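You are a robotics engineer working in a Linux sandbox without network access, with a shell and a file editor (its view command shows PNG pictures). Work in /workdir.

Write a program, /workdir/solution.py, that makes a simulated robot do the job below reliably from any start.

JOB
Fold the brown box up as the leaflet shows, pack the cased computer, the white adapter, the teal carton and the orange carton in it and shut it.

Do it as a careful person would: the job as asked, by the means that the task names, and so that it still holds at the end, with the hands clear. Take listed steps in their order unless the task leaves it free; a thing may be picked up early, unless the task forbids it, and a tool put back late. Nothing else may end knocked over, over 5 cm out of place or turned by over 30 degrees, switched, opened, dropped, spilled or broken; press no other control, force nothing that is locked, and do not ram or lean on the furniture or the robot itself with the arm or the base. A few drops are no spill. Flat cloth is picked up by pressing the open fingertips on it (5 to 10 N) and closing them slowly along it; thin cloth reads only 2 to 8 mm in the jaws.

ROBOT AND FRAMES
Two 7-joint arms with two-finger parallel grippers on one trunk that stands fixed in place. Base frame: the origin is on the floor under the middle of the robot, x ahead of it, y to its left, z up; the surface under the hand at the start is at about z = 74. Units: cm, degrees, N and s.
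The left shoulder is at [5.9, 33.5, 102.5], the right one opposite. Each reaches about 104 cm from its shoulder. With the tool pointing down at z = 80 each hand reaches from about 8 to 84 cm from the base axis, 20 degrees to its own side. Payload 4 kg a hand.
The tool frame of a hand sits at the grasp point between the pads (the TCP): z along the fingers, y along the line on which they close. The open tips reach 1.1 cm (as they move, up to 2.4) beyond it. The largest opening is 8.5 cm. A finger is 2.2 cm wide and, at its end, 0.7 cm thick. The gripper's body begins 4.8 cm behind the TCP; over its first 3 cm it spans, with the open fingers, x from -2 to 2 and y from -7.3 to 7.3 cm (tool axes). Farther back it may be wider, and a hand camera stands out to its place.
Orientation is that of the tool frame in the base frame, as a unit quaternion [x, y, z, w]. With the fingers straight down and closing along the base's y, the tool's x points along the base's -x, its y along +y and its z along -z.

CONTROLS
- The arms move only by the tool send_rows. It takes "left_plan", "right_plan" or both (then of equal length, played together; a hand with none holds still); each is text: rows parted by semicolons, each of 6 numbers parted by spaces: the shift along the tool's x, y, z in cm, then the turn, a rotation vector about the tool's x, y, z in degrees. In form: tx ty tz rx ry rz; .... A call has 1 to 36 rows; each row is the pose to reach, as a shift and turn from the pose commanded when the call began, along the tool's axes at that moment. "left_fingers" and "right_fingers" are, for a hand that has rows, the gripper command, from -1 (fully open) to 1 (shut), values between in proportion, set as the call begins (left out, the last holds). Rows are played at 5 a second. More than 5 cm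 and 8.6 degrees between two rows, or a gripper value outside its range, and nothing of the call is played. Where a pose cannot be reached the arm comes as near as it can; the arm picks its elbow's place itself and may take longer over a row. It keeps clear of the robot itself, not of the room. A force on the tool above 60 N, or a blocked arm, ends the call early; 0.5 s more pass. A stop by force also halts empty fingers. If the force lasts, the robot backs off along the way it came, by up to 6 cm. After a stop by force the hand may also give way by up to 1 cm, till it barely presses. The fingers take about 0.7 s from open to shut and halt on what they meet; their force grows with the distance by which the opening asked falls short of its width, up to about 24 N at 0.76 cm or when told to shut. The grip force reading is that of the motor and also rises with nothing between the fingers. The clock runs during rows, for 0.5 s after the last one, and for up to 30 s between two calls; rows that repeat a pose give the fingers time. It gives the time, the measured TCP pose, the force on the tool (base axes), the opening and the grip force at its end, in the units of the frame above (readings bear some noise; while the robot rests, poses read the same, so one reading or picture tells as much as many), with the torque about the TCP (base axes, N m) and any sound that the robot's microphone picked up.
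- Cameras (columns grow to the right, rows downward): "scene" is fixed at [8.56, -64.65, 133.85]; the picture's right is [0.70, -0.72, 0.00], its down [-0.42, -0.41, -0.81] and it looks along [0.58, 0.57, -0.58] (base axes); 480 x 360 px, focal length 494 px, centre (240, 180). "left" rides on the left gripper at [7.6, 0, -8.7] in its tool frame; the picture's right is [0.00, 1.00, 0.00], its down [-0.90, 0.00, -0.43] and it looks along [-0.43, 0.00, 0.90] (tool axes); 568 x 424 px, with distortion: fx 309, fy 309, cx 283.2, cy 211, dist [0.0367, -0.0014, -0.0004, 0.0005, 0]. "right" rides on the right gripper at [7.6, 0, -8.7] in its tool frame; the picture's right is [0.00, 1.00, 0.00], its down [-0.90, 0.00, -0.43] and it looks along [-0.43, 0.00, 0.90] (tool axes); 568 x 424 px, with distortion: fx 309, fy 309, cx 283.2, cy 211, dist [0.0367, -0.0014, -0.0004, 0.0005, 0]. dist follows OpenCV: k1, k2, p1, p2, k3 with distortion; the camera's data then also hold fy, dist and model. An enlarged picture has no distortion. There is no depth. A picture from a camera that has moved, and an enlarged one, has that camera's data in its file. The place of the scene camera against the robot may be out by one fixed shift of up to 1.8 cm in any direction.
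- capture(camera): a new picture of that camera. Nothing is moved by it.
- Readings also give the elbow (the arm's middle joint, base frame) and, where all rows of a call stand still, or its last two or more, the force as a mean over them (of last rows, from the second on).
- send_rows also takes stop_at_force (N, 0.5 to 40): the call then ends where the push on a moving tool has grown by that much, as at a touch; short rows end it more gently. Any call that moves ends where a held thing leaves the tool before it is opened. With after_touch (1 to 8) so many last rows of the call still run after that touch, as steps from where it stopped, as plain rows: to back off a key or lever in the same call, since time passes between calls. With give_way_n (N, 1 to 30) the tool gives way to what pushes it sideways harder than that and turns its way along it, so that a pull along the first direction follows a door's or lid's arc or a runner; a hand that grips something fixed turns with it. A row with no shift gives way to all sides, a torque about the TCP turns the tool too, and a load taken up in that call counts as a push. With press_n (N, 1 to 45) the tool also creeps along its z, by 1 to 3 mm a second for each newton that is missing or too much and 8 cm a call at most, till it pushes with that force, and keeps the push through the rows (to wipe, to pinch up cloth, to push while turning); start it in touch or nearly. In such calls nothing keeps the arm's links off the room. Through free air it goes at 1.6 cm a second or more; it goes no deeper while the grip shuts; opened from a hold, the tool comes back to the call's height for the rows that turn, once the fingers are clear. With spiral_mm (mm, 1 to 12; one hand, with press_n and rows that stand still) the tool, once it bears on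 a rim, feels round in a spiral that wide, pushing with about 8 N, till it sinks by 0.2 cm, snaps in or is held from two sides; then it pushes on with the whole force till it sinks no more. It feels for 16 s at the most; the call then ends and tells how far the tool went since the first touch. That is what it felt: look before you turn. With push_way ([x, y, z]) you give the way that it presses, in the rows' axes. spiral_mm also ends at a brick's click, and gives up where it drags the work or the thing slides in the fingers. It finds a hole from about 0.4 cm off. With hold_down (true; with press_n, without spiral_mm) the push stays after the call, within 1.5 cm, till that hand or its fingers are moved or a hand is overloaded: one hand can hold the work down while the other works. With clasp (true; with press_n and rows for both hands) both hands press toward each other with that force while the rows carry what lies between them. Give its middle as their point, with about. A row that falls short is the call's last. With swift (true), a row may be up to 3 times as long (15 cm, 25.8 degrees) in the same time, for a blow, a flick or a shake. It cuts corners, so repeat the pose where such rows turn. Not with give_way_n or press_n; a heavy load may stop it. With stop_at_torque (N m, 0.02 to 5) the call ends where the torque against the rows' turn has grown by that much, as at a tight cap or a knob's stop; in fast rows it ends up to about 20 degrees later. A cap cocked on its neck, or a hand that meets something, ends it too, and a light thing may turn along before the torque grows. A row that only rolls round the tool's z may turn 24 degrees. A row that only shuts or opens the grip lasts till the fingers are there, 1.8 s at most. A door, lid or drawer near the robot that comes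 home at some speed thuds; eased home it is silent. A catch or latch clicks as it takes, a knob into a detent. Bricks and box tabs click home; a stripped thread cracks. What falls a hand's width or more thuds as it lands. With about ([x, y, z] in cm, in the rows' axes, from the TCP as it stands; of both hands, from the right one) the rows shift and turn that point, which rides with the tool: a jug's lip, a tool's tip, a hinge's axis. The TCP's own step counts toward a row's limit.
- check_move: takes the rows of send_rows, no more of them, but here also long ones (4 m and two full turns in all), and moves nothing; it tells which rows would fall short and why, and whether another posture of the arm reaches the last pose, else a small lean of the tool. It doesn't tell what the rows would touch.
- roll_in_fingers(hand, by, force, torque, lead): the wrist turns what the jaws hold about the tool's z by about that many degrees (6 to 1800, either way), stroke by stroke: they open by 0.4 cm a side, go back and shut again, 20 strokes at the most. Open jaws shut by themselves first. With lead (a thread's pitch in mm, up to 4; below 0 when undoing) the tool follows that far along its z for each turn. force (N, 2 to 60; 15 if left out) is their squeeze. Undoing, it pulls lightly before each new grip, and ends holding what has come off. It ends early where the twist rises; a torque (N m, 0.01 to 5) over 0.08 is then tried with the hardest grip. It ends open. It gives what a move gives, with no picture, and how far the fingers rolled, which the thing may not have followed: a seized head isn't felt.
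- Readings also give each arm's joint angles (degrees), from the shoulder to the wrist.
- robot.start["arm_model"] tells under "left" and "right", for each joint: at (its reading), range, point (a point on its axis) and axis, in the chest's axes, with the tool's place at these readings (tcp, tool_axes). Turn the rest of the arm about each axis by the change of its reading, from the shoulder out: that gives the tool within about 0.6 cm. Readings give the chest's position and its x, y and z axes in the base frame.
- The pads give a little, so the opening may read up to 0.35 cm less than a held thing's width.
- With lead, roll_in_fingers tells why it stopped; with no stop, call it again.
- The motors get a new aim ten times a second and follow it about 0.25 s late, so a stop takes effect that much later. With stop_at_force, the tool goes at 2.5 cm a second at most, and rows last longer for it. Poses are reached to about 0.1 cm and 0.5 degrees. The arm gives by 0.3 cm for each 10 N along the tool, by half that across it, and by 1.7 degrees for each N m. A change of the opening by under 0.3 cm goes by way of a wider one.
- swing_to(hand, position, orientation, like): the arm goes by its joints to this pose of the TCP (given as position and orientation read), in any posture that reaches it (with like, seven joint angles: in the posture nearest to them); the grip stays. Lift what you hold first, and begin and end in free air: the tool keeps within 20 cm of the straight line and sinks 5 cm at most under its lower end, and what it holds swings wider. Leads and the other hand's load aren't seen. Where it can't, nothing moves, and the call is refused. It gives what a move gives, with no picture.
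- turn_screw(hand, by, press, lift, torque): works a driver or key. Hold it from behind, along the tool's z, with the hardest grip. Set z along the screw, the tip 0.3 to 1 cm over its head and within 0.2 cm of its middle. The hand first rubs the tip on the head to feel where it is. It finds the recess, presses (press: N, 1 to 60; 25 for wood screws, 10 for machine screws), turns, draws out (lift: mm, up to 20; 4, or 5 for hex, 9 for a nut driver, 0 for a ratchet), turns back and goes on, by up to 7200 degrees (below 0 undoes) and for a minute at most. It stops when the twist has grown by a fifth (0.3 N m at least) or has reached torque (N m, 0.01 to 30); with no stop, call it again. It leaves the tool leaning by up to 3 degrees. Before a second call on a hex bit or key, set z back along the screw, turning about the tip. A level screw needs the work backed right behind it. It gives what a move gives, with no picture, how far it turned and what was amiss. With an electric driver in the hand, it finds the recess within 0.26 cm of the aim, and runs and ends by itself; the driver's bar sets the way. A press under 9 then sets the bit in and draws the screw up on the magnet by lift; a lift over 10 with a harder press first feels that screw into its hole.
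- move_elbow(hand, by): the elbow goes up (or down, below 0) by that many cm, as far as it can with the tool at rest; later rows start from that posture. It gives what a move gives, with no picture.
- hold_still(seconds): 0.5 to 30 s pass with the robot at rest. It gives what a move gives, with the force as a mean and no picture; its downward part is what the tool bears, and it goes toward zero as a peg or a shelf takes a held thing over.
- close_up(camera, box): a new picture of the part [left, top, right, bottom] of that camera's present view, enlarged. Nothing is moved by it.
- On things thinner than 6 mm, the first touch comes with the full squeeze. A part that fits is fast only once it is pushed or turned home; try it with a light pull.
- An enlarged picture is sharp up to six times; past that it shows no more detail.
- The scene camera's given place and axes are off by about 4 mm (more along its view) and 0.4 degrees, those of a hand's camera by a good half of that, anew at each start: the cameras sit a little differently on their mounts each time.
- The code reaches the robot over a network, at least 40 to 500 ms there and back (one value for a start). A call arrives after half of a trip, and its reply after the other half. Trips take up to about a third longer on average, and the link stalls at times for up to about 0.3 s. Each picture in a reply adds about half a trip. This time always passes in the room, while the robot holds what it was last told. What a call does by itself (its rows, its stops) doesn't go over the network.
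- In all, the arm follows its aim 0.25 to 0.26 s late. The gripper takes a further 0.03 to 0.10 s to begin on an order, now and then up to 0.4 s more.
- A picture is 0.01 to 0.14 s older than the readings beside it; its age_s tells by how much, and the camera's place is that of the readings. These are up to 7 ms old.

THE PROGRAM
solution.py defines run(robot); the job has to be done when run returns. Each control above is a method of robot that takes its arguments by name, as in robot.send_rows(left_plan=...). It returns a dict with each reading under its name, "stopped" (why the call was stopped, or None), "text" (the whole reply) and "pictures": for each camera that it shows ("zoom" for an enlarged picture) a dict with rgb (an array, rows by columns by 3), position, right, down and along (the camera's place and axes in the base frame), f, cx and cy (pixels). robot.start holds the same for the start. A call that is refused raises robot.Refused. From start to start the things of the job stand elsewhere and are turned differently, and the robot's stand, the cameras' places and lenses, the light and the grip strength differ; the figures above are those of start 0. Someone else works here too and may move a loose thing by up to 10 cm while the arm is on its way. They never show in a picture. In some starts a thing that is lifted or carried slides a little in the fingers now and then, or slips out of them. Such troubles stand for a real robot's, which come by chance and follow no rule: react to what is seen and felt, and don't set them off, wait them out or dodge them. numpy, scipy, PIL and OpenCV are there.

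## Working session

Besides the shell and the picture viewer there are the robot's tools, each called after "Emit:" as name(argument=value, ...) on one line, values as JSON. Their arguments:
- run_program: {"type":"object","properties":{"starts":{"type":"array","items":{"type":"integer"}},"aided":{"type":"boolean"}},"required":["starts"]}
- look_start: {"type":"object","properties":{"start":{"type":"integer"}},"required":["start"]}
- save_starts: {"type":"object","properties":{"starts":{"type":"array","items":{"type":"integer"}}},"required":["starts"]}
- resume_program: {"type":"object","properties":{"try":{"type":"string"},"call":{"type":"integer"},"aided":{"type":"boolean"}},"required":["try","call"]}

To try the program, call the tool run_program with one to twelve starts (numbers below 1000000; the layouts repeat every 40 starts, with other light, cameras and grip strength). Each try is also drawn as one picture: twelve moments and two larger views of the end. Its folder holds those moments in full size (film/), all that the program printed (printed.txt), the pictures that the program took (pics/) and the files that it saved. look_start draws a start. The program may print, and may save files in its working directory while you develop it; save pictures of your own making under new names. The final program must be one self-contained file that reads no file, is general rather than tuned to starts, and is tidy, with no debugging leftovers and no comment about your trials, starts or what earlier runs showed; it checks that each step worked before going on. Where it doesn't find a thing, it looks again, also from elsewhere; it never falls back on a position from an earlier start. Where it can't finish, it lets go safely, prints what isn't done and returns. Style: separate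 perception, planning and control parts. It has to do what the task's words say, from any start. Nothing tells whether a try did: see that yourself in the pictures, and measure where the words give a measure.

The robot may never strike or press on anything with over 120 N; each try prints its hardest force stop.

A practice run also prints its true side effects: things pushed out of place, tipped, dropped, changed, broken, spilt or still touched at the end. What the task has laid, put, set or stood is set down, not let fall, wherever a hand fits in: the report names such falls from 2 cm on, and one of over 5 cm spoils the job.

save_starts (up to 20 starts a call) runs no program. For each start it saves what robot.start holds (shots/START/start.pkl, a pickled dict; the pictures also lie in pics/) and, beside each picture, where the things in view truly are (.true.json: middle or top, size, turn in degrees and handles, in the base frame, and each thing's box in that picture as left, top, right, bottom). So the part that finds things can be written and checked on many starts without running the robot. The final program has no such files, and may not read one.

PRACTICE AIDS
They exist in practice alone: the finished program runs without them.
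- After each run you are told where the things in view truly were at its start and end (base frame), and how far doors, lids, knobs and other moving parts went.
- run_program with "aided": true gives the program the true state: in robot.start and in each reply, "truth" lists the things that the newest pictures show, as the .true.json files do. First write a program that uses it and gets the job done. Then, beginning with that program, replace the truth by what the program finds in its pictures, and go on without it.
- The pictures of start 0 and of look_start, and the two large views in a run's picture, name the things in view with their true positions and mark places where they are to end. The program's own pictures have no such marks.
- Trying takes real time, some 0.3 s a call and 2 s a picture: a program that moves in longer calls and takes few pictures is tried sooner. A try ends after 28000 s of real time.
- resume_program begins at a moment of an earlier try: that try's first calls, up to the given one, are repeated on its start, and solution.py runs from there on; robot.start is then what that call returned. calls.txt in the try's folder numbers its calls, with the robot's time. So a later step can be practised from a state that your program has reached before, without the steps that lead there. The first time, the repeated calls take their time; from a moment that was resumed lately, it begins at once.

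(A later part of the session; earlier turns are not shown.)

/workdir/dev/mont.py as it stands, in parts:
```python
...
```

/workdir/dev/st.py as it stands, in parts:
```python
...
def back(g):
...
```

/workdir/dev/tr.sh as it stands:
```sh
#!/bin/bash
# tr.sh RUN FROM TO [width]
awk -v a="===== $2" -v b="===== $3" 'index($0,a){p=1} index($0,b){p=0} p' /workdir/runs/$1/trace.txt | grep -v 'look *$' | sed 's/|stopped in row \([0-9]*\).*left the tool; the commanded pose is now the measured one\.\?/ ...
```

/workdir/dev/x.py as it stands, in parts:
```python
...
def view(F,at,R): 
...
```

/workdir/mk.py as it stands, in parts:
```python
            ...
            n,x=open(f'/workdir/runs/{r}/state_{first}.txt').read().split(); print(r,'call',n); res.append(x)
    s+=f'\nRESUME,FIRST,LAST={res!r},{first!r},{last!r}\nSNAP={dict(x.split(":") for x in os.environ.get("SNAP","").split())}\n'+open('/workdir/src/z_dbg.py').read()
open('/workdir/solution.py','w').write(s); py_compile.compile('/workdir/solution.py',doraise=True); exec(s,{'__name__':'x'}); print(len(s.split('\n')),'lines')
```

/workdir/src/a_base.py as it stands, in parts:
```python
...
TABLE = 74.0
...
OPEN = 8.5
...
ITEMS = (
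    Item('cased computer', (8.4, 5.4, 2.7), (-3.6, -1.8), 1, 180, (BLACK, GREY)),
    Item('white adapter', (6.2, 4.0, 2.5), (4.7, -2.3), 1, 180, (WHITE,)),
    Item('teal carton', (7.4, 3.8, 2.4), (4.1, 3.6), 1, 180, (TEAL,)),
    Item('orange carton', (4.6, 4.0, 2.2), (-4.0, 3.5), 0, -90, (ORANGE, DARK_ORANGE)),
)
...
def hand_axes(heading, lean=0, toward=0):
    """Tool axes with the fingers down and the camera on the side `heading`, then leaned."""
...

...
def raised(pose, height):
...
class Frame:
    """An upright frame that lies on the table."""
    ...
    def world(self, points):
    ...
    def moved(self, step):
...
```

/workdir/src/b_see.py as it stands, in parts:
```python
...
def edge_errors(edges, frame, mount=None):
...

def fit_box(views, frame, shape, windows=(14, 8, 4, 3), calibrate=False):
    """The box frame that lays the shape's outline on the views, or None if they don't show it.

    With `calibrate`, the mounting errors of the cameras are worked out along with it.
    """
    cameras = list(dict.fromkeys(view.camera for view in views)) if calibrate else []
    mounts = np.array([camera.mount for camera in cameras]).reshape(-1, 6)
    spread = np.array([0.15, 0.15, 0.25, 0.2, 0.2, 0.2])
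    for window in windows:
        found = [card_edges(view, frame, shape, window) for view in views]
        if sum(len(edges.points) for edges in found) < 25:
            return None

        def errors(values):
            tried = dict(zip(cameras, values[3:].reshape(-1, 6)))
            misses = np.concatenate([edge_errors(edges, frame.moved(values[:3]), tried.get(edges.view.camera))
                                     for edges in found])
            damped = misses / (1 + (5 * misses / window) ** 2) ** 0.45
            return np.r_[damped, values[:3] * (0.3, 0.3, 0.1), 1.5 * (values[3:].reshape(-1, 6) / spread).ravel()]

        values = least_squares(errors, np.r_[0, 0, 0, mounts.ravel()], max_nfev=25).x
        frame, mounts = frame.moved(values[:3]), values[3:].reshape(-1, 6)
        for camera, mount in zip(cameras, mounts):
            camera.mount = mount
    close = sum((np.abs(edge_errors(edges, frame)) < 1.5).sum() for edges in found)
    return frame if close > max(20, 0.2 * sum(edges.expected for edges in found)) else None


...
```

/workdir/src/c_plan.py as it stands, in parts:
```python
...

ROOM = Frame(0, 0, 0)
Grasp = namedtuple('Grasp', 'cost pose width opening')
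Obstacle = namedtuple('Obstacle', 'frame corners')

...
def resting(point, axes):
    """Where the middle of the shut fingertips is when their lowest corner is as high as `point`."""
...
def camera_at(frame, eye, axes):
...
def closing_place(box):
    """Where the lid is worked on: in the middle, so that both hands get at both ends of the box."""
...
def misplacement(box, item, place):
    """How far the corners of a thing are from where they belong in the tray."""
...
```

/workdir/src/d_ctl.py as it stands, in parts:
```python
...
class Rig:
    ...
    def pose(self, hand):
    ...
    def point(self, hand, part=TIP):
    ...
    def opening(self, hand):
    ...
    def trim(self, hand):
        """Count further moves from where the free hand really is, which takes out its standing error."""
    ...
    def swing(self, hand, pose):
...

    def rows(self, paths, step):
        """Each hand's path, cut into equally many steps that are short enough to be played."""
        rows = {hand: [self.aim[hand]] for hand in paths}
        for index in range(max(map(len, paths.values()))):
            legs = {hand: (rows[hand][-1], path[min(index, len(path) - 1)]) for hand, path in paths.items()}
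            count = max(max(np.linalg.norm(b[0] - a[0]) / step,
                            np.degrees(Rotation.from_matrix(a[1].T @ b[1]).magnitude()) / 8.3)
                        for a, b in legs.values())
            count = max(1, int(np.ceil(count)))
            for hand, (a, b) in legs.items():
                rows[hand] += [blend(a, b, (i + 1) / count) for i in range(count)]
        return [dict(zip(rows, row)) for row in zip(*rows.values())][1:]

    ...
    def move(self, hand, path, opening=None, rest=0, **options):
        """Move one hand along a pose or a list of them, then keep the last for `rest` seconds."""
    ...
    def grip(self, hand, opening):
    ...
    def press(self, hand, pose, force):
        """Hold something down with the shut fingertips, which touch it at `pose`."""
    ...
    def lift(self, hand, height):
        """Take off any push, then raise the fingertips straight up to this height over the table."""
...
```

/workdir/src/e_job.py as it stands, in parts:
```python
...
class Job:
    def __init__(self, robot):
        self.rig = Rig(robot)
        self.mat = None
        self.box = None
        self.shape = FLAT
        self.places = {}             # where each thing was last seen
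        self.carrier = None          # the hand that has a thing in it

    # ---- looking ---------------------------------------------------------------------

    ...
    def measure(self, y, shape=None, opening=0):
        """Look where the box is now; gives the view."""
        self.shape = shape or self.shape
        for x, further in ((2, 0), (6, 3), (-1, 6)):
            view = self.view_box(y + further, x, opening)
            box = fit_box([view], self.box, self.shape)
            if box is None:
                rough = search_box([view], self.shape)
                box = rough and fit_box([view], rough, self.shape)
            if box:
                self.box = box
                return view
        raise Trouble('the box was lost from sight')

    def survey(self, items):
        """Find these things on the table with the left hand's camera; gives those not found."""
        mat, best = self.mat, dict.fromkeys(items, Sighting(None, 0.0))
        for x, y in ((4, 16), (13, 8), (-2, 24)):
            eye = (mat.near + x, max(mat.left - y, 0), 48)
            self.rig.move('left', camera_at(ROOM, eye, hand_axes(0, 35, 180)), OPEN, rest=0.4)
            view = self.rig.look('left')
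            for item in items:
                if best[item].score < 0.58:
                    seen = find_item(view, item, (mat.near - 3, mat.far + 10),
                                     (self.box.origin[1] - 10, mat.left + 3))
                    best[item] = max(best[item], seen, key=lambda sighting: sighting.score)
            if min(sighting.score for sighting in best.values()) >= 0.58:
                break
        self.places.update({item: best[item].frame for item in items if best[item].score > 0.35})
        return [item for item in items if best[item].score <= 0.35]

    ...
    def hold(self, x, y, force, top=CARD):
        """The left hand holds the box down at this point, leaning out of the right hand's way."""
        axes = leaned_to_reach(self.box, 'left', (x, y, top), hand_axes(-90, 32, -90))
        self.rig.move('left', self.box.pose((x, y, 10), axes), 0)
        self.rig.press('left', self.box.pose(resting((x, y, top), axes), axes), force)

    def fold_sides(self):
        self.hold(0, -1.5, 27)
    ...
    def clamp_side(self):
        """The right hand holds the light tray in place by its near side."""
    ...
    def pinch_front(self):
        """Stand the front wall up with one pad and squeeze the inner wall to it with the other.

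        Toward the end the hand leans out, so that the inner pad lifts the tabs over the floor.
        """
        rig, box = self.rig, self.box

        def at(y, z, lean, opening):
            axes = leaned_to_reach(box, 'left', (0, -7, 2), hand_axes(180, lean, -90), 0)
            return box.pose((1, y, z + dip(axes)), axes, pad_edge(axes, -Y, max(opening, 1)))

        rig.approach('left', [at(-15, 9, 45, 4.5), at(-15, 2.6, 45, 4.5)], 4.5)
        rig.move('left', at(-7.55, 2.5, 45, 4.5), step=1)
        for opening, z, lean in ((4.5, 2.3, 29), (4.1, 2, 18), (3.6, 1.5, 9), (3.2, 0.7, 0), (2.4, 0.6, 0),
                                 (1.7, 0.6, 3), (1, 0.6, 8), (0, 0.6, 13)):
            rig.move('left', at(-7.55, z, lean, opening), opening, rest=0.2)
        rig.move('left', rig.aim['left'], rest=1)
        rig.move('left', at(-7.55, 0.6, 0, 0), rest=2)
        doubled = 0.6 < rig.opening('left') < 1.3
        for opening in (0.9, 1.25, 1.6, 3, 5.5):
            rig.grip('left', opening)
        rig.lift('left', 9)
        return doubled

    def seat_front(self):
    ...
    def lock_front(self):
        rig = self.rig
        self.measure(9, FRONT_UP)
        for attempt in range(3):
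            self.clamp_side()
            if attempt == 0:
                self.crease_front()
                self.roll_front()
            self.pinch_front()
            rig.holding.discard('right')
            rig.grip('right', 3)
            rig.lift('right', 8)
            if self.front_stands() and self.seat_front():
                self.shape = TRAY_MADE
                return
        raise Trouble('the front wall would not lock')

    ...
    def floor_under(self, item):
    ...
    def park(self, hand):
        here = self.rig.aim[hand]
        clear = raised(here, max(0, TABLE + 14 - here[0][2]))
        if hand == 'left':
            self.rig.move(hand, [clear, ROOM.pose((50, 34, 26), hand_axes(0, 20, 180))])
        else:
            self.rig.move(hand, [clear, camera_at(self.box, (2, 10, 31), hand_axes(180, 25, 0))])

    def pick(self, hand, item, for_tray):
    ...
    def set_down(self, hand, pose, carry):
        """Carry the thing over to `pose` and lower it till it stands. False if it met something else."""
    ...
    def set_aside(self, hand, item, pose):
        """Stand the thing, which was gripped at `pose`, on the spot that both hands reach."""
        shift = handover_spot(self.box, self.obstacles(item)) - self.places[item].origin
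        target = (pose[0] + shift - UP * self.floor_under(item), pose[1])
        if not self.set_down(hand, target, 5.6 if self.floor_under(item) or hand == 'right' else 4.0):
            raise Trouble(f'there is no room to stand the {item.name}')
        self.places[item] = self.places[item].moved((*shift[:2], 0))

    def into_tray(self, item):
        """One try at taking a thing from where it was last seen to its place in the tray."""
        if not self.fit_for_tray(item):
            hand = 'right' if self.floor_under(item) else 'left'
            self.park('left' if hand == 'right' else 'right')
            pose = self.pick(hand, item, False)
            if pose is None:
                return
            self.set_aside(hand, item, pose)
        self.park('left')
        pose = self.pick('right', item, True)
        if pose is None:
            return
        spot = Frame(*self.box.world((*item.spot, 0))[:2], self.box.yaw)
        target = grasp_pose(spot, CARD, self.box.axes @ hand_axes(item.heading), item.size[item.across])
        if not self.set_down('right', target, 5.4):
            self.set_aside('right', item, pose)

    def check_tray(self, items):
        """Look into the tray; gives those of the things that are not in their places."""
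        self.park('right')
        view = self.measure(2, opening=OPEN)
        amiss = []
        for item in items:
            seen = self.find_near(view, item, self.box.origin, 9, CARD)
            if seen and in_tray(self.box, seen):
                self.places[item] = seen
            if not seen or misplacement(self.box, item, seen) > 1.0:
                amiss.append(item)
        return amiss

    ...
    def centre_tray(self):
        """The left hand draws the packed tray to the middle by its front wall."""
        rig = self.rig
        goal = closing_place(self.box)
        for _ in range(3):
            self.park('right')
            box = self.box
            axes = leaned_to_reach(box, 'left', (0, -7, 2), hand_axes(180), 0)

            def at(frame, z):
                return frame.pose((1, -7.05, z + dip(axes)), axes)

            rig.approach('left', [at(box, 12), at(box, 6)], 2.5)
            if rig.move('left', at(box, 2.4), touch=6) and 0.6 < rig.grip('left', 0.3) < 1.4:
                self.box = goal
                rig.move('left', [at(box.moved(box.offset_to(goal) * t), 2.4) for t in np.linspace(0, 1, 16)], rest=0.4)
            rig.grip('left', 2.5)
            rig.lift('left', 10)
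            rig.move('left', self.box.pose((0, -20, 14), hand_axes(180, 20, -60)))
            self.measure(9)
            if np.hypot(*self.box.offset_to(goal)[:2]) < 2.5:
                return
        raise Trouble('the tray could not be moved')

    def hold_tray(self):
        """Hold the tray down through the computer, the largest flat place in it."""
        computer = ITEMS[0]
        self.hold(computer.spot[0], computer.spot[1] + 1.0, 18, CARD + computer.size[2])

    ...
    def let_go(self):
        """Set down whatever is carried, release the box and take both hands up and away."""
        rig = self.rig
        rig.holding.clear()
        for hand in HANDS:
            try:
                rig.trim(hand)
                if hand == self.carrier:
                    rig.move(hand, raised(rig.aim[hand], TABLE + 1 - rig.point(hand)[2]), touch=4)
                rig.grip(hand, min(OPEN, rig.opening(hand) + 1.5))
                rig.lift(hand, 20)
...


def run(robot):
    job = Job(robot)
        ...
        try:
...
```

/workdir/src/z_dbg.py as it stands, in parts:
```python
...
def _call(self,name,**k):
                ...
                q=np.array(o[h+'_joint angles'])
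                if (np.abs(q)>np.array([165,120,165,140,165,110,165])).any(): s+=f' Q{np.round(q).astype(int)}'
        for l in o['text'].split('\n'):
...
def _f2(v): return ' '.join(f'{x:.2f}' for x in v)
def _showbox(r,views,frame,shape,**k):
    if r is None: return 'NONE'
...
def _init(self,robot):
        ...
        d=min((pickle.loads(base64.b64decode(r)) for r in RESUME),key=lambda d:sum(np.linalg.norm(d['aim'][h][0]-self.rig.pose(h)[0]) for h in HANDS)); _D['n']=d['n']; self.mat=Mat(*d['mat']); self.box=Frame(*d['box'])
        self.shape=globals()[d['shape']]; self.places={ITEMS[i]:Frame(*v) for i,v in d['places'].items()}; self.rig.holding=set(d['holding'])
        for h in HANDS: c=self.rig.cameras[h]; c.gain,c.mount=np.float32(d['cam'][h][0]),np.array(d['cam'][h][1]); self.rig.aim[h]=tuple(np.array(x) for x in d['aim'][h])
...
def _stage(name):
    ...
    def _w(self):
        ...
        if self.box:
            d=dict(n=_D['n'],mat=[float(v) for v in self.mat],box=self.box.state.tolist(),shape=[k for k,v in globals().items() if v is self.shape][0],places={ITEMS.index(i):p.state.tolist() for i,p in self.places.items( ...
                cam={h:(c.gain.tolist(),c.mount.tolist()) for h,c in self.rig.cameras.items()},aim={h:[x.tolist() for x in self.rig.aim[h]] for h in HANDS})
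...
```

```bash
cd /workdir && dev/tr.sh 053_start0 pack centre_tray | tail -12; dev/tr.sh 053_start0 centre_tray zzz 175
```

```text
339 pack.set_down R [-4.2 3.7 6.2] F[0 0 0] o4.61 oran[53.0,-23.5,80.6]-176t0
340 pack.set_down R [-3.8 3.5 1.1] F[0 0 1] o4.61 |stopped in row 2 (right hand): the force on the tool changed by as much as was asked; the commanded
341 set_down.grip R [-3.7 3.5 1.1] F[0 0 0] o5.49 
342 set_down.lift R [-3.9 3.2 8.0 ] F[0 1 1] o5.51 
343 pack.park L [-5.6 -53.8 25.6] F[0 0 0] o8.47 
344 pack.check_tray.park R [4.1 10.0 18.0 ] F[-1 0 0] o5.51 
345 check_tray.measure.view_box R [4.0 2.1 17.9] F[0 0 1] o8.50 
    fit_box 48.55 -20.25 184.24 moved -0.01 -0.01 0.03 n 207/246 ERR -0.15 -0.15 0.24
    find_item cased computer 0.69 51.88 -18.25 4.00 ERR -0.22 -0.25 0.00
    find_item white adapter 0.85 43.30 -18.47 4.00 ERR -0.10 -0.17 0.00
    find_item teal carton 0.78 44.48 -24.32 4.00 ERR -0.12 -0.12 0.00
    find_item orange carton 0.73 52.43 -23.57 4.40 ERR -0.17 -0.17 0.40
===== centre_tray [-122  -21  -98  108  -35   54   38] [ 18   6  -2 129  19  22 -32]
347 centre_tray.park R [4.0 10.2 17.9] F[0 0 -1] o8.50 
348 centre_tray.approach L [1.3 -6.8 5.6] F[0 0 -1] o2.48 
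349 centre_tray L [1.2 -7.1 2.5] F[0 0 0] o2.48 
350 centre_tray.grip L [1.2 -7.1 2.5] F[0 0 0] o0.98 
351 centre_tray L [0.9 -7.1 2.8] F[1 0 -3] o0.98 box[49.0,-8.0,74.3]-180t1 comp[52.5,-6.2,75.8]180t1 adap[43.9,-5.8,75.7]0t1 teal[44.7,-11.8,75.6]-180t1 oran[52.7,-11.6,75.5]-
352 centre_tray.grip L [0.9 -7.0 2.8] F[0 0 -1] o2.47 
353 centre_tray.lift L [0.8 -6.9 10.6] F[-1 0 1] o2.47 
354 centre_tray L [0.2 -20.2 14.1] F[0 0 0] o2.47 
355 centre_tray.measure.view_box R [4.3 9.0 18.0 ] F[0 0 0] o0.01 
    fit_box 48.90 -8.25 180.11 moved 0.36 -0.25 0.11 n 253/274 ERR -0.10 -0.25 0.11
===== fold_back [-123  -36 -115  111  -62   58   37] [ 32   9  -1 125  29  28 -57]
357 fold_back.hold_tray.hold L [-3.6 -0.9 9.7] F[0 0 0] o0.00 
358 hold.press.approach L [-3.6 -0.9 4.5] F[0 0 0] o0.00 
359 hold_tray.hold.press L [-3.5 -0.8 3.6] F[2 0 9] o0.00 
360 hold_tray.hold.press L [-3.5 -0.8 3.6] F[2 -1 11] o0.00 
361 hold_tray.hold.press L [-3.5 -0.8 3.6] F[-1 0 14] o0.00 
362 hold_tray.hold.press L [-3.5 -0.8 3.6] F[1 -1 16] o0.00 
363 hold_tray.hold.press L [-3.5 -0.8 3.6] F[0 -1 19] o0.00 
364 fold_back.measure.view_box lhold18 R [4.3 12.1 18.1] F[0 0 0] o0.01 
    fit_box 48.95 -8.20 180.04 moved 0.05 0.05 -0.06 n 216/270 ERR -0.05 -0.20 0.04
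366 fold_back lhold20 R [0.1 25.4 6.4] F[0 0 0] o8.44 
367 fold_back.catch.approach lhold18 R [0.1 25.5 0.5] F[0 0 0] o8.44 
368 fold_back.catch lhold19 R [-0.2 24.0 -0.9] F[1 6 0] o8.50 
369 fold_back.catch lhold19 R [-0.1 21.3 9.1] F[0 4 2] o8.50 LF3 LID19 BW13
370 fold_back lhold19 R [-0.2 19.1 13.8] F[0 0 -1] o8.50 LID35 BW8
371 fold_back lhold19 R [-0.2 20.0 13.3] F[0 0 0] o5.04 BW10
372 fold_back.grip lhold19 R [-0.2 20.0 13.4] F[0 1 0] o0.26 LF-4 LID42 BW13
373 fold_back lhold19 R [-0.2 20.0 13.4] F[0 1 0] o0.26 LF-8
374 fold_back lhold19 R [-0.2 20.0 13.4] F[0 0 -2] o0.26 LID40 BW15
375 fold_back lhold18 R [-0.2 20.0 13.6] F[1 -1 -3] o0.26 LID37 BW18
376 fold_back lhold18 R [-0.3 20.2 13.6] F[1 -1 -3] o0.26 LID32 BW21
377 fold_back lhold19 R [-0.3 20.2 13.8] F[0 -3 -5] o0.26 LID30
378 fold_back lhold18 R [-0.2 3.2 18.7] F[2 2 -7] o0.26 LF-4 LID22 LBE89 BW86
379 fold_back lhold19 R [-0.2 25.2 1.7] F[0 3 0] o0.33 LF89 LID1 LBE82 BW0
380 fold_back.lift L [-3.5 -0.7 10.2] F[0 1 0] o0.00 
381 fold_back.hold L [0.1 14.7 9.8] F[-1 -1 1] o0.00 
382 hold.press.approach L [0.2 14.8 2.0 ] F[0 0 0] o0.00 
383 fold_back.hold.press L [-0.1 15.2 0.9] F[2 -4 10] o0.00 
384 fold_back.hold.press L [-0.1 15.2 0.9] F[0 0 12] o0.00 
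385 fold_back.hold.press L [-0.1 15.2 0.9] F[3 -4 20] o0.00 
386 fold_back.hold.press L [-0.1 15.2 0.9] F[0 -1 23] o0.00 
387 fold_back.hold.press L [-0.1 15.2 0.9] F[0 1 24] o0.00 
388 fold_back.hold.press L [-0.1 15.2 0.9] F[2 -2 27] o0.00 
389 fold_back.grip lhold27 R [-0.3 25.1 1.6] F[0 0 -1] o4.97 LF52
390 fold_back.lift lhold27 R [-0.4 24.9 8.0 ] F[1 -1 -1] o4.97 
===== fold_wings [-116  -67 -129   78  -93   63  -76] [-11  33 -17 105  14  44 -13]
391 fold_wings.measure.view_box lhold27 R [4.2 20.8 17.7] F[0 0 0] o0.00 
    fit_box 49.01 -8.13 180.19 moved 0.06 0.07 0.15 n 110/141 ERR -0.09 -0.13 0.19
393 fold_wings lhold27 R [-11.6 22.1 7.9] F[-1 0 1] o8.50 
394 fold_wings.fold_over lhold27 R [-9.1 19.3 6.2] F[-1 1 0] o8.50 
395 fold_over.catch.approach lhold27 R [-9.1 19.1 0.2] F[0 0 0] o8.50 
396 fold_wings.fold_over.catch lhold28 R [-8.0 19.8 -0.6] F[-13 0 0] o8.50 LW7
397 fold_wings.fold_over.catch lhold28 R [-6.5 19.8 1.0 ] F[0 0 0] o8.50 LW9
398 fold_wings.fold_over lhold27 R [-8.9 19.7 1.0 ] F[0 0 -1] o8.50 
399 fold_over.catch.approach lhold28 R [-8.9 19.7 0.5] F[0 0 0] o8.50 
400 fold_wings.fold_over.catch lhold28 R [-7.8 19.5 -0.6] F[-12 0 1] o8.50 LW15
401 fold_wings.fold_over.catch lhold28 R [-7.8 19.5 -0.5] F[-14 0 1] o8.50 LW18
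402 fold_wings.fold_over.catch lhold28 R [-6.8 19.5 1.1] F[-7 -1 2] o8.50 adap[43.9,-5.8,75.5]-1t0 LW51
403 fold_wings.fold_over lhold28 R [-8.6 19.4 0.9] F[0 1 0] o8.50 LW23
404 fold_wings.fold_over lhold27 R [-6.1 19.6 1.0 ] F[-4 0 0] o8.50 LW65
405 fold_wings.fold_over lhold27 R [-2.4 22.2 -0.0 ] F[-1 -2 5] o8.50 LW161
406 fold_wings.fold_over lhold27 R [-2.4 22.2 -0.1] F[-1 -2 4] o8.50 LW163
407 fold_wings.fold_over lhold27 R [-6.1 22.5 7.3] F[0 0 -1] o8.50 LW97
408 fold_wings.measure.view_box lhold27 R [4.2 21.0 17.7] F[0 0 0] o0.02 
    fit_box 49.02 -8.18 179.25 moved 0.01 -0.05 -0.95 n 68/98 ERR -0.08 -0.08 0.25
    card_share 0.00
410 fold_wings lhold29 R [11.4 22.1 8.0 ] F[0 1 -1] o8.50 
411 fold_wings.fold_over lhold27 R [8.9 19.5 6.0 ] F[1 0 1] o8.50 
412 fold_over.catch.approach lhold28 R [9.0 19.6 0.2] F[0 0 -1] o8.50 
413 fold_wings.fold_over.catch lhold27 R [7.9 19.5 -0.9] F[10 0 3] o8.50 
414 fold_wings.fold_over.catch lhold26 R [7.5 19.6 -0.9] F[11 1 3] o8.50 box[49.3,-8.0,74.1]-180t0 comp[52.8,-6.2,75.6]180t0 adap[44.1,-5.8,75.5]0t0
415 fold_wings.fold_over.catch lhold26 R [7.3 19.6 -1.0 ] F[13 2 3] o8.50 teal[45.1,-11.8,75.5]-180t0 oran[53.0,-11.5,75.4]-179t0
416 fold_wings.fold_over.catch lhold25 R [7.2 19.6 -1.0 ] F[16 2 4] o8.50 
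417 fold_wings.fold_over.catch lhold25 R [6.5 19.6 0.9] F[14 2 3] o8.50 RW34
418 fold_wings.fold_over lhold25 R [8.2 19.5 1.2] F[0 0 0] o8.50 RW12
419 fold_wings.fold_over lhold25 R [6.1 19.5 1.0 ] F[12 1 4] o8.50 RW46
420 fold_wings.fold_over lhold24 R [1.6 22.2 0.0 ] F[1 -2 5] o8.50 box[49.3,-8.0,74.1]-178t0 RW160
421 fold_wings.fold_over lhold24 R [1.6 22.2 0.0 ] F[1 -2 4] o8.50 
422 fold_wings.fold_over lhold24 R [5.8 22.4 7.2] F[-1 0 0] o8.50 RW95
423 fold_wings.measure.view_box lhold25 R [4.3 20.9 17.9] F[0 0 0] o0.00 
    fit_box 49.12 -5.21 181.87 moved 0.10 2.97 2.62 n 36/46 ERR -0.18 2.79 -0.13
    card_share 0.00
===== raise_lid [-116  -67 -129   78  -93   63  -75] [-12   5 -23 131  20  20 -28]
425 raise_lid.approach lhold25 R [9.3 23.1 6.5] F[0 0 0] o3.48 
426 raise_lid lhold24 R [9.0 18.5 1.0 ] F[1 0 1] o3.48 
427 raise_lid.grip lhold25 R [9.2 18.5 1.1] F[2 0 3] o0.34 RW90
428 raise_lid.lift L [-0.2 18.3 10.1] F[0 -1 -1] o0.00 adap[44.1,-5.9,75.5]2t0 teal[45.1,-11.9,75.5]-178t0
429 raise_lid.hold_tray.hold L [-3.3 -0.8 9.7] F[0 1 0] o0.00 
430 hold.press.approach L [-3.4 -0.8 4.6] F[0 0 0] o0.00 comp[52.8,-6.1,75.6]-178t0
431 hold_tray.hold.press L [-3.7 -0.7 3.6] F[2 -1 8] o0.00 
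432 hold_tray.hold.press L [-3.7 -0.7 3.6] F[1 0 10] o0.00 
433 hold_tray.hold.press L [-3.7 -0.7 3.6] F[-1 0 15] o0.00 
434 hold_tray.hold.press L [-3.7 -0.7 3.6] F[3 -2 17] o0.00 
435 raise_lid lhold26 R [9.2 11.3 10.7] F[0 4 -6] o0.29 |right hand out of reach, approached as far as the arm can: row 18 (row 18: the arm would meet the other arm; short by 
TROUBLE a move ended early: out of reach
436 let_go.grip L [-4.0 -1.2 4.2] F[-1 0 2] o1.49 box[49.5,-7.4,75.4]179t9 comp[53.1,-5.5,76.6]179t9 adap[44.5,-4.6,76.5]-1t9 teal[45.2,-10.8,77.4]179t9 oran[53.1,-10.7,77.1]1
437 let_go.lift L [-3.9 -1.0 18.2] F[1 0 0] o1.49 box[49.7,-7.0,75.5]179t10 comp[52.6,-4.7,76.5]-180t10 adap[44.6,-4.3,76.5]-2t10 teal[45.3,-10.4,77.5]179t10 oran[53.2,-10.4,7
438 let_go.grip R [9.3 11.1 11.0 ] F[0 0 0] o1.80 box[49.7,-7.0,74.1]179t0 comp[52.6,-4.9,75.6]-179t0 adap[44.6,-4.5,75.5]-1t0 teal[45.3,-10.6,75.5]179t0 oran[53.3,-10.6,75.4]
439 let_go.lift R [9.2 11.0 20.0 ] F[-1 0 1] o1.80 LBE83
```

```bash
cd /workdir && sed -n 176,180p runs/053_start0/calls.txt | cut -c1-300; grep -n ' Q\[' runs/053_start0/trace.txt | cut -c1-200 | head; ls runs/053_start0/pics | tail -8; dev/tr.sh 053_start0 pack centre_tray | sed -n '128,200p' | grep -v 'find_item' | cut -c1-120 | grep ' L '
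```

```text
176 437.1 s capture
177 439.6 s send_rows
178 442.3 s send_rows
179 442.6 s capture
180 447.4 s send_rows
413_right.json
413_right.png
442_right.json
442_right.png
459_right.json
459_right.png
475_right.json
475_right.png
272 pack.pick L [-16.8 -33.2 4.3] F[0 0 0] o6.43 
273 pack.pick L [-16.8 -33.3 0.9] F[1 0 0] o6.43 
274 pick.grip L [-16.9 -33.2 0.9] F[0 0 0] o3.81 
275 set_aside.set_down L [-5.0 -20.7 4.9] F[3 3 0] o0.01 |LEFT11 teal[57.1,6.9,75.2]-100t0
276 pack.grip L [-5.2 -20.9 4.9] F[0 0 0] o8.49 
277 pack.park L [-5.4 -54.2 25.9] F[0 0 -1] o8.49 
282 pack.survey L [3.0 -32.9 34.5] F[1 0 0] o8.47 
284 pack.park L [-5.3 -54.2 26.1] F[0 0 0] o8.47 
296 pack.park L [-5.4 -54.2 26.0 ] F[0 0 0] o8.50 
301 pack.survey L [2.8 -33.2 34.8] F[0 1 0] o8.50 
304 pick.approach L [-6.1 -41.8 8.0 ] F[0 0 0] o8.50 
306 pick.approach L [-6.3 -41.8 4.2] F[0 0 -1] o8.50 
308 pack.pick L [-6.0 -41.5 4.2] F[0 1 1] o6.57 
309 pack.pick L [-6.0 -41.5 0.6] F[0 0 0] o6.57 
310 pick.grip L [-6.0 -41.5 0.6] F[0 0 0] o4.01 
311 set_aside.set_down L [2.3 -13.9 4.5] F[0 0 -1] o4.01 oran[45.4,-6.6,79.1]162t0
312 set_aside.set_down L [2.0 -14.1 0.6] F[0 0 0] o4.01 |stopped in row 1 (left hand): the force on the tool changed by 
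313 set_aside.set_down.grip L [2.0 -14.1 0.8] F[0 0 0] o4.93 
314 set_aside.set_down.lift L [2.0 -14.3 8.0 ] F[0 0 0] o4.88 
315 pack.park L [-5.6 -53.6 25.7] F[0 0 0] o4.88 
320 pack.park L [-5.6 -53.7 25.7] F[0 0 0] o4.88 
325 pack.survey L [2.7 -32.8 34.3] F[0 0 0] o8.47 
327 pack.survey L [-7.0 -40.2 34.3] F[-1 0 0] o8.47 
329 pack.survey L [9.3 -25.5 34.3] F[1 0 0] o8.47 
331 pack.park L [-5.5 -53.8 25.5] F[1 0 1] o8.47 
```

```bash
cd /workdir && python3 dev/mont.py /tmp/m.png 2 1 runs/053_start0/pics/459_right.png runs/053_start0/pics/475_right.png
```

```text
(no output)
```

View /tmp/m.png

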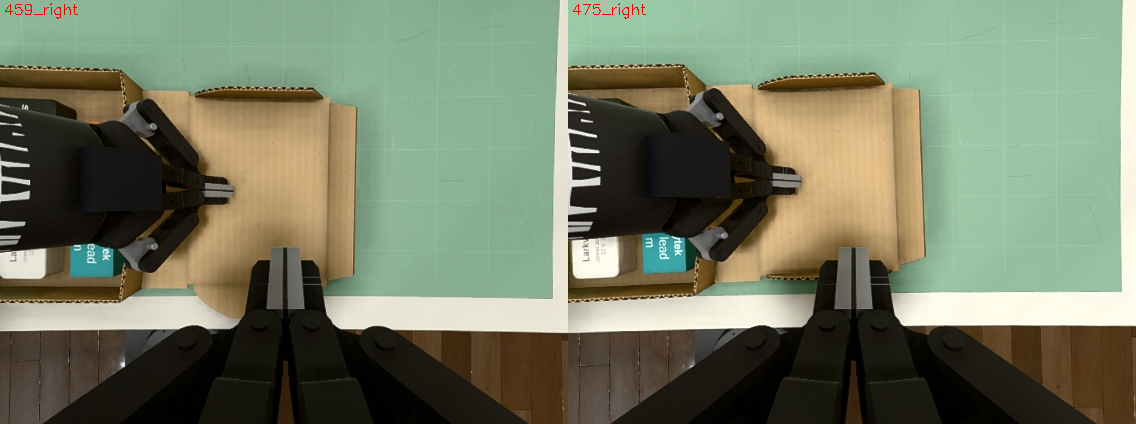

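```bash
cd /workdir && python3 - <<'E'
p='src/b_see.py'; s=open(p).read()
s=s.replace('''def fit_box(views, frame, shape, windows=(14, 8, 4, 3), calibrate=False):
    """The box frame that lays the shape's outline on the views, or None if they don't show it.

    With `calibrate`, the mounting errors of the cameras are worked out along with it.
    """
''','''def fit_box(views, frame, shape, pin=None, calibrate=False):
    """The box frame that lays the shape's outline on the views, or None if they don't show it.

    `pin` is a point of the box that a finger holds down, and so has hardly moved.
    With `calibrate`, the mounting errors of the cameras are worked out along with the frame.
    """
    anchor, firmness = ((0, 0, 0), 0.3) if pin is None else (pin, 12)
    anchored = frame.world(anchor)
''')
s=s.replace("    for window in windows:\n","    for window in (14, 8, 4, 3):\n")
s=s.replace('''            misses = np.concatenate([edge_errors(edges, frame.moved(values[:3]), tried.get(edges.view.camera))
                                     for edges in found])
            damped = misses / (1 + (5 * misses / window) ** 2) ** 0.45
            return np.r_[damped, values[:3] * (0.3, 0.3, 0.1), 1.5 * (values[3:].reshape(-1, 6) / spread).ravel()]
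''','''            moved = frame.moved(values[:3])
            misses = np.concatenate([edge_errors(edges, moved, tried.get(edges.view.camera)) for edges in found])
            damped = misses / (1 + (5 * misses / window) ** 2) ** 0.45
            return np.r_[damped, firmness * (moved.world(anchor) - anchored), 0.1 * values[2],
                         1.5 * (values[3:].reshape(-1, 6) / spread).ravel()]
''')
open(p,'w').write(s)

p='src/d_ctl.py'; s=open(p).read()
s=s.replace('''    def rows(self, paths, step):''','''    def unwind(self, hand):
        """High over the table: if the arm has turned its elbow or wrist over, swing it back."""
        joints = self.reply[hand + '_joint angles']
        if abs(joints[0]) > 80 or abs(joints[2]) > 120 or min(joints[1], joints[5]) < -5:
            self.swing(hand, self.aim[hand])

    def rows(self, paths, step):''')
open(p,'w').write(s)

p='src/e_job.py'; s=open(p).read()
s=s.replace('''        self.carrier = None          # the hand that has a thing in it
''','''        self.carrier = None          # the hand that has a thing in it
        self.pin = None              # the point of the box that the left hand last held down
''')
s=s.replace('''            box = fit_box([view], self.box, self.shape)
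            if box is None:''','''            box = fit_box([view], self.box, self.shape, self.pin if 'left' in self.rig.holding else None)
            if box is None:''')
s=s.replace('''        self.rig.press('left', self.box.pose(resting((x, y, top), axes), axes), force)
''','''        self.rig.press('left', self.box.pose(resting((x, y, top), axes), axes), force)
        self.pin = (x, y, 0)
''')
s=s.replace('''        self.places.update({item: best[item].frame for item in items if best[item].score > 0.35})
''','''        self.rig.move('left', PARKED)
        self.rig.unwind('left')
        self.places.update({item: best[item].frame for item in items if best[item].score > 0.35})
''')
s=s.replace('''        if hand == 'left':
            self.rig.move(hand, [clear, ROOM.pose((50, 34, 26), hand_axes(0, 20, 180))])
        else:
            self.rig.move(hand, [clear, camera_at(self.box, (2, 10, 31), hand_axes(180, 25, 0))])
''','''        away = PARKED if hand == 'left' else camera_at(self.box, (2, 10, 31), hand_axes(180, 25, 0))
        if np.linalg.norm(away[0] - here[0]) > 1:
            self.rig.move(hand, [clear, away])
        self.rig.unwind(hand)
''')
s=s.replace('''        goal = closing_place(self.box)
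''','''        goal = closing_place(self.box)
        self.park('left')
''')
s=s.replace("if not self.set_down('right', target, 5.4):","if not self.set_down('right', target, 5.1):").replace("5.6 if self.floor_under(item) or hand == 'right' else 4.0","5.4 if self.floor_under(item) or hand == 'right' else 4.0")
a=s.index("        rig.holding.clear()"); b=s.index("def run(robot)")
s=s[:a]+'''
        def release(hand):
            rig.holding.discard(hand)
            rig.trim(hand)
            if hand == self.carrier:
                rig.move(hand, raised(rig.aim[hand], TABLE + 1 - rig.point(hand)[2]), touch=4)
            rig.grip(hand, min(OPEN, rig.opening(hand) + 1.5))

        for action in (release, lambda hand: rig.lift(hand, 20)):
            for hand in ('right', 'left'):
                try:
                    action(hand)
                except Trouble as trouble:
                    print(f'The {hand} hand could not be taken clear: {trouble}')


'''+s[b:]
open(p,'w').write(s)
p='src/c_plan.py'; s=open(p).read()
s=s.replace("ROOM = Frame(0, 0, 0)\n","ROOM = Frame(0, 0, 0)\nPARKED = ROOM.pose((54, 34, 26), hand_axes(0, 20, 180))      # for the left hand\n")
open(p,'w').write(s)
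p='src/z_dbg.py'; s=open(p).read()
s=s.replace("if (np.abs(q)>np.array([165,120,165,140,165,110,165])).any():","if (np.abs(q)>np.array([75,120,110,140,165,110,165])).any() or min(q[1],q[5])<3:")
s=s.replace("def _showbox(r,views,frame,shape,**k)","def _showbox(r,views,frame,shape,*a,**k)")
s=s.replace("self.rig.holding=set(d['holding'])","self.rig.holding=set(d['holding']); self.pin=d.get('pin')").replace("holding=list(self.rig.holding),","holding=list(self.rig.holding),pin=self.pin,")
open(p,'w').write(s)
E
python3 mk.py resume 053_start0 centre_tray
```

```text
053_start0 call 346
1604 lines
```

Emit:
resume_program(try="runs/053_start0", call=346, aided=true)

```text
start 0: the program ran to its end; ended at 780 s after 7 calls; force stops 0; side effects: kit computer was dropped, not set down; cased computer was let fall 5 cm into its place; picture: runs/054_start0/film.png
truly, at the start (base frame, cm): brown box middle [49.6, -11.1, 74.1], turned -154.0 degrees; cased computer middle [79.0, 18.3, 75.3], turned 165.0 degrees; brown box inside top [49.7, -11.3, 74.3], turned -154.0 degrees; white adapter middle [52.9, 12.7, 75.2], turned 13.0 degrees; teal carton middle [62.9, 14.1, 75.2], turned -100.0 degrees; orange carton middle [51.7, 21.7, 75.1], turned 161.0 degrees; brown box back wall middle [53.8, -19.6, 74.1], turned to -0.0 degrees (shut 90.0, open 0.0); brown box right back ear middle [43.3, -24.7, 74.1], turned to 0.0 degrees (shut 90.0, open 0.0); brown box lid middle [57.7, -27.7, 74.1], turned to 0.0 degrees (shut 90.0, open 0.0); brown box left back ear middle [64.3, -14.5, 74.1], turned to 0.0 degrees (shut 90.0, open 0.0); brown box right side middle [39.1, -16.3, 74.1], turned to 0.0 degrees (shut 90.0, open 0.0); brown box left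 side middle [60.2, -6.0, 74.1], turned to 0.0 degrees (shut 90.0, open 0.0); brown box front wall middle [45.5, -2.6, 74.1], turned to -0.0 degrees (shut 90.0, open 0.0); brown box right lid wing middle [48.2, -32.6, 74.1], turned to 0.0 degrees (shut 90.0, open 0.0); brown box left lid wing middle [67.5, -23.2, 74.1], turned to 0.0 degrees (shut 90.0, open 0.0); brown box wall top middle [44.4, -0.5, 74.1], turned to -0.0 degrees (shut 90.0, open 0.0)
truly, at the end (base frame, cm): brown box middle [48.2, -18.9, 74.1], turned -178.0 degrees; cased computer middle [51.3, -16.8, 75.6], turned 180.0 degrees; brown box inside top [48.2, -19.0, 74.3], turned -178.0 degrees; white adapter middle [45.5, -6.2, 75.2], turned 13.0 degrees; teal carton middle [62.9, 14.1, 75.2], turned -100.0 degrees; orange carton middle [51.7, 21.7, 75.1], turned 161.0 degrees; brown box wall top middle [47.9, -11.8, 78.3], turned to 90.1 degrees (shut 90.0, open 0.0); brown box right front ear middle [40.8, -12.1, 76.2], turned to 89.5 degrees (shut 90.0, open 0.0); brown box inner wall middle [47.9, -12.1, 76.2], turned to 88.9 degrees (shut 90.0, open 0.0); brown box front wall middle [47.9, -11.4, 76.2], turned to 89.3 degrees (shut 90.0, open 0.0); brown box right side middle [38.5, -19.3, 76.2], turned to 89.1 degrees (shut 90.0, open 0.0); brown box left front ear middle [55.0, -11.5, 76.2], turned to 89.5 degrees (shut 90.0, open 0.0); brown box right back ear middle [41.1, -26.5, 76.2], turned to 82.6 degrees (shut 90.0, open 0.0); brown box left side middle [57.9, -18.5, 76.2], turned to 89.1 degrees (shut 90.0, open 0.0); brown box left back ear middle [55.9, -25.9, 76.2], turned to 82.1 degrees (shut 90.0, open 0.0); brown box back wall middle [48.6, -28.3, 74.1], turned to 0.0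 degrees (shut 90.0, open 0.0)
truly, parts that move: brown box back wall turns from 90 (shut) to 0 (open) degrees: -0 at the start, -0.7 to 0.3 on the way, 0 at the end; brown box right back ear turns from 90 (shut) to 0 (open) degrees: 0 at the start, 0 to 82.8 on the way, 82.6 at the end; brown box lid turns from 90 (shut) to 0 (open) degrees: 0 at the start, -0.1 to 0.1 on the way, -0 at the end; brown box left back ear turns from 90 (shut) to 0 (open) degrees: 0 at the start, 0 to 82.3 on the way, 82.1 at the end; brown box right side turns from 90 (shut) to 0 (open) degrees: 0 at the start, 0 to 90 on the way, 89.1 at the end; brown box left side turns from 90 (shut) to 0 (open) degrees: 0 at the start, 0 to 90.7 on the way, 89.1 at the end; brown box front wall turns from 90 (shut) to 0 (open) degrees: -0 at the start, -0 to 91.8 on the way, 89.3 at the end; brown box right lid wing turns from 90 (shut) to 0 (open) degrees: 0 at the start, 0 to 0.3 on the way, 0.3 at the end
Stopped: a move ended early: out of reach. Not done: move the tray to the middle, fold the back wall and the flap, fold the wings, raise the lid, shut the lid.
```

```bash
cd /workdir && nproc && python3 - <<'E'
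p='src/a_base.py'; s=open(p).read()
s=s.replace("(-3.6, -1.8), 1,","(-3.6, 2.1), 1,").replace("(4.7, -2.3), 1,","(4.7, 2.9), 1,").replace("(4.1, 3.6), 1,","(4.1, -2.7), 1,").replace("(-4.0, 3.5), 0,","(-4.0, -3.2), 0,")
open(p,'w').write(s)
p='src/e_job.py'; s=open(p).read()
s=s.replace("self.hold(computer.spot[0], computer.spot[1] + 1.0, 18,","self.hold(computer.spot[0], computer.spot[1] - 1.3, 18,")
s=s.replace('''        self.pin = None ''','''        self.fallen = set()          # things that have slipped and not been set down since
        self.pin = None ''')
s=s.replace('''        if not self.set_down('right', target, 5.1):
            self.set_aside('right', item, pose)
''','''        near = self.floor_under(item) and misplacement(self.box, item, self.places[item]) < 1.5
        if self.set_down('right', target, 1.5 if near else 5.1):
            self.fallen.discard(item)
        else:
            self.set_aside('right', item, pose)
''')
s=s.replace("if not seen or misplacement(self.box, item, seen) > 1.0:","if not seen or misplacement(self.box, item, seen) > 1.0 or item in self.fallen:")
s=s.replace('''                self.carrier = None
            self.park('left')
            waiting''','''                self.carrier = None
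                self.fallen.add(item)
            self.park('left')
            waiting''')
s=s.replace("for attempt in range(3):\n            self.clamp_side()","for attempt in range(4):\n            self.clamp_side()")
s=s.replace("        doubled = 0.6 < rig.opening('left') < 1.3\n        for opening in (0.9","        for opening in (0.9").replace("        rig.lift('left', 9)\n        return doubled\n","        rig.lift('left', 9)\n")
open(p,'w').write(s)
E
python3 mk.py dev
```

```text
2
1607 lines
```

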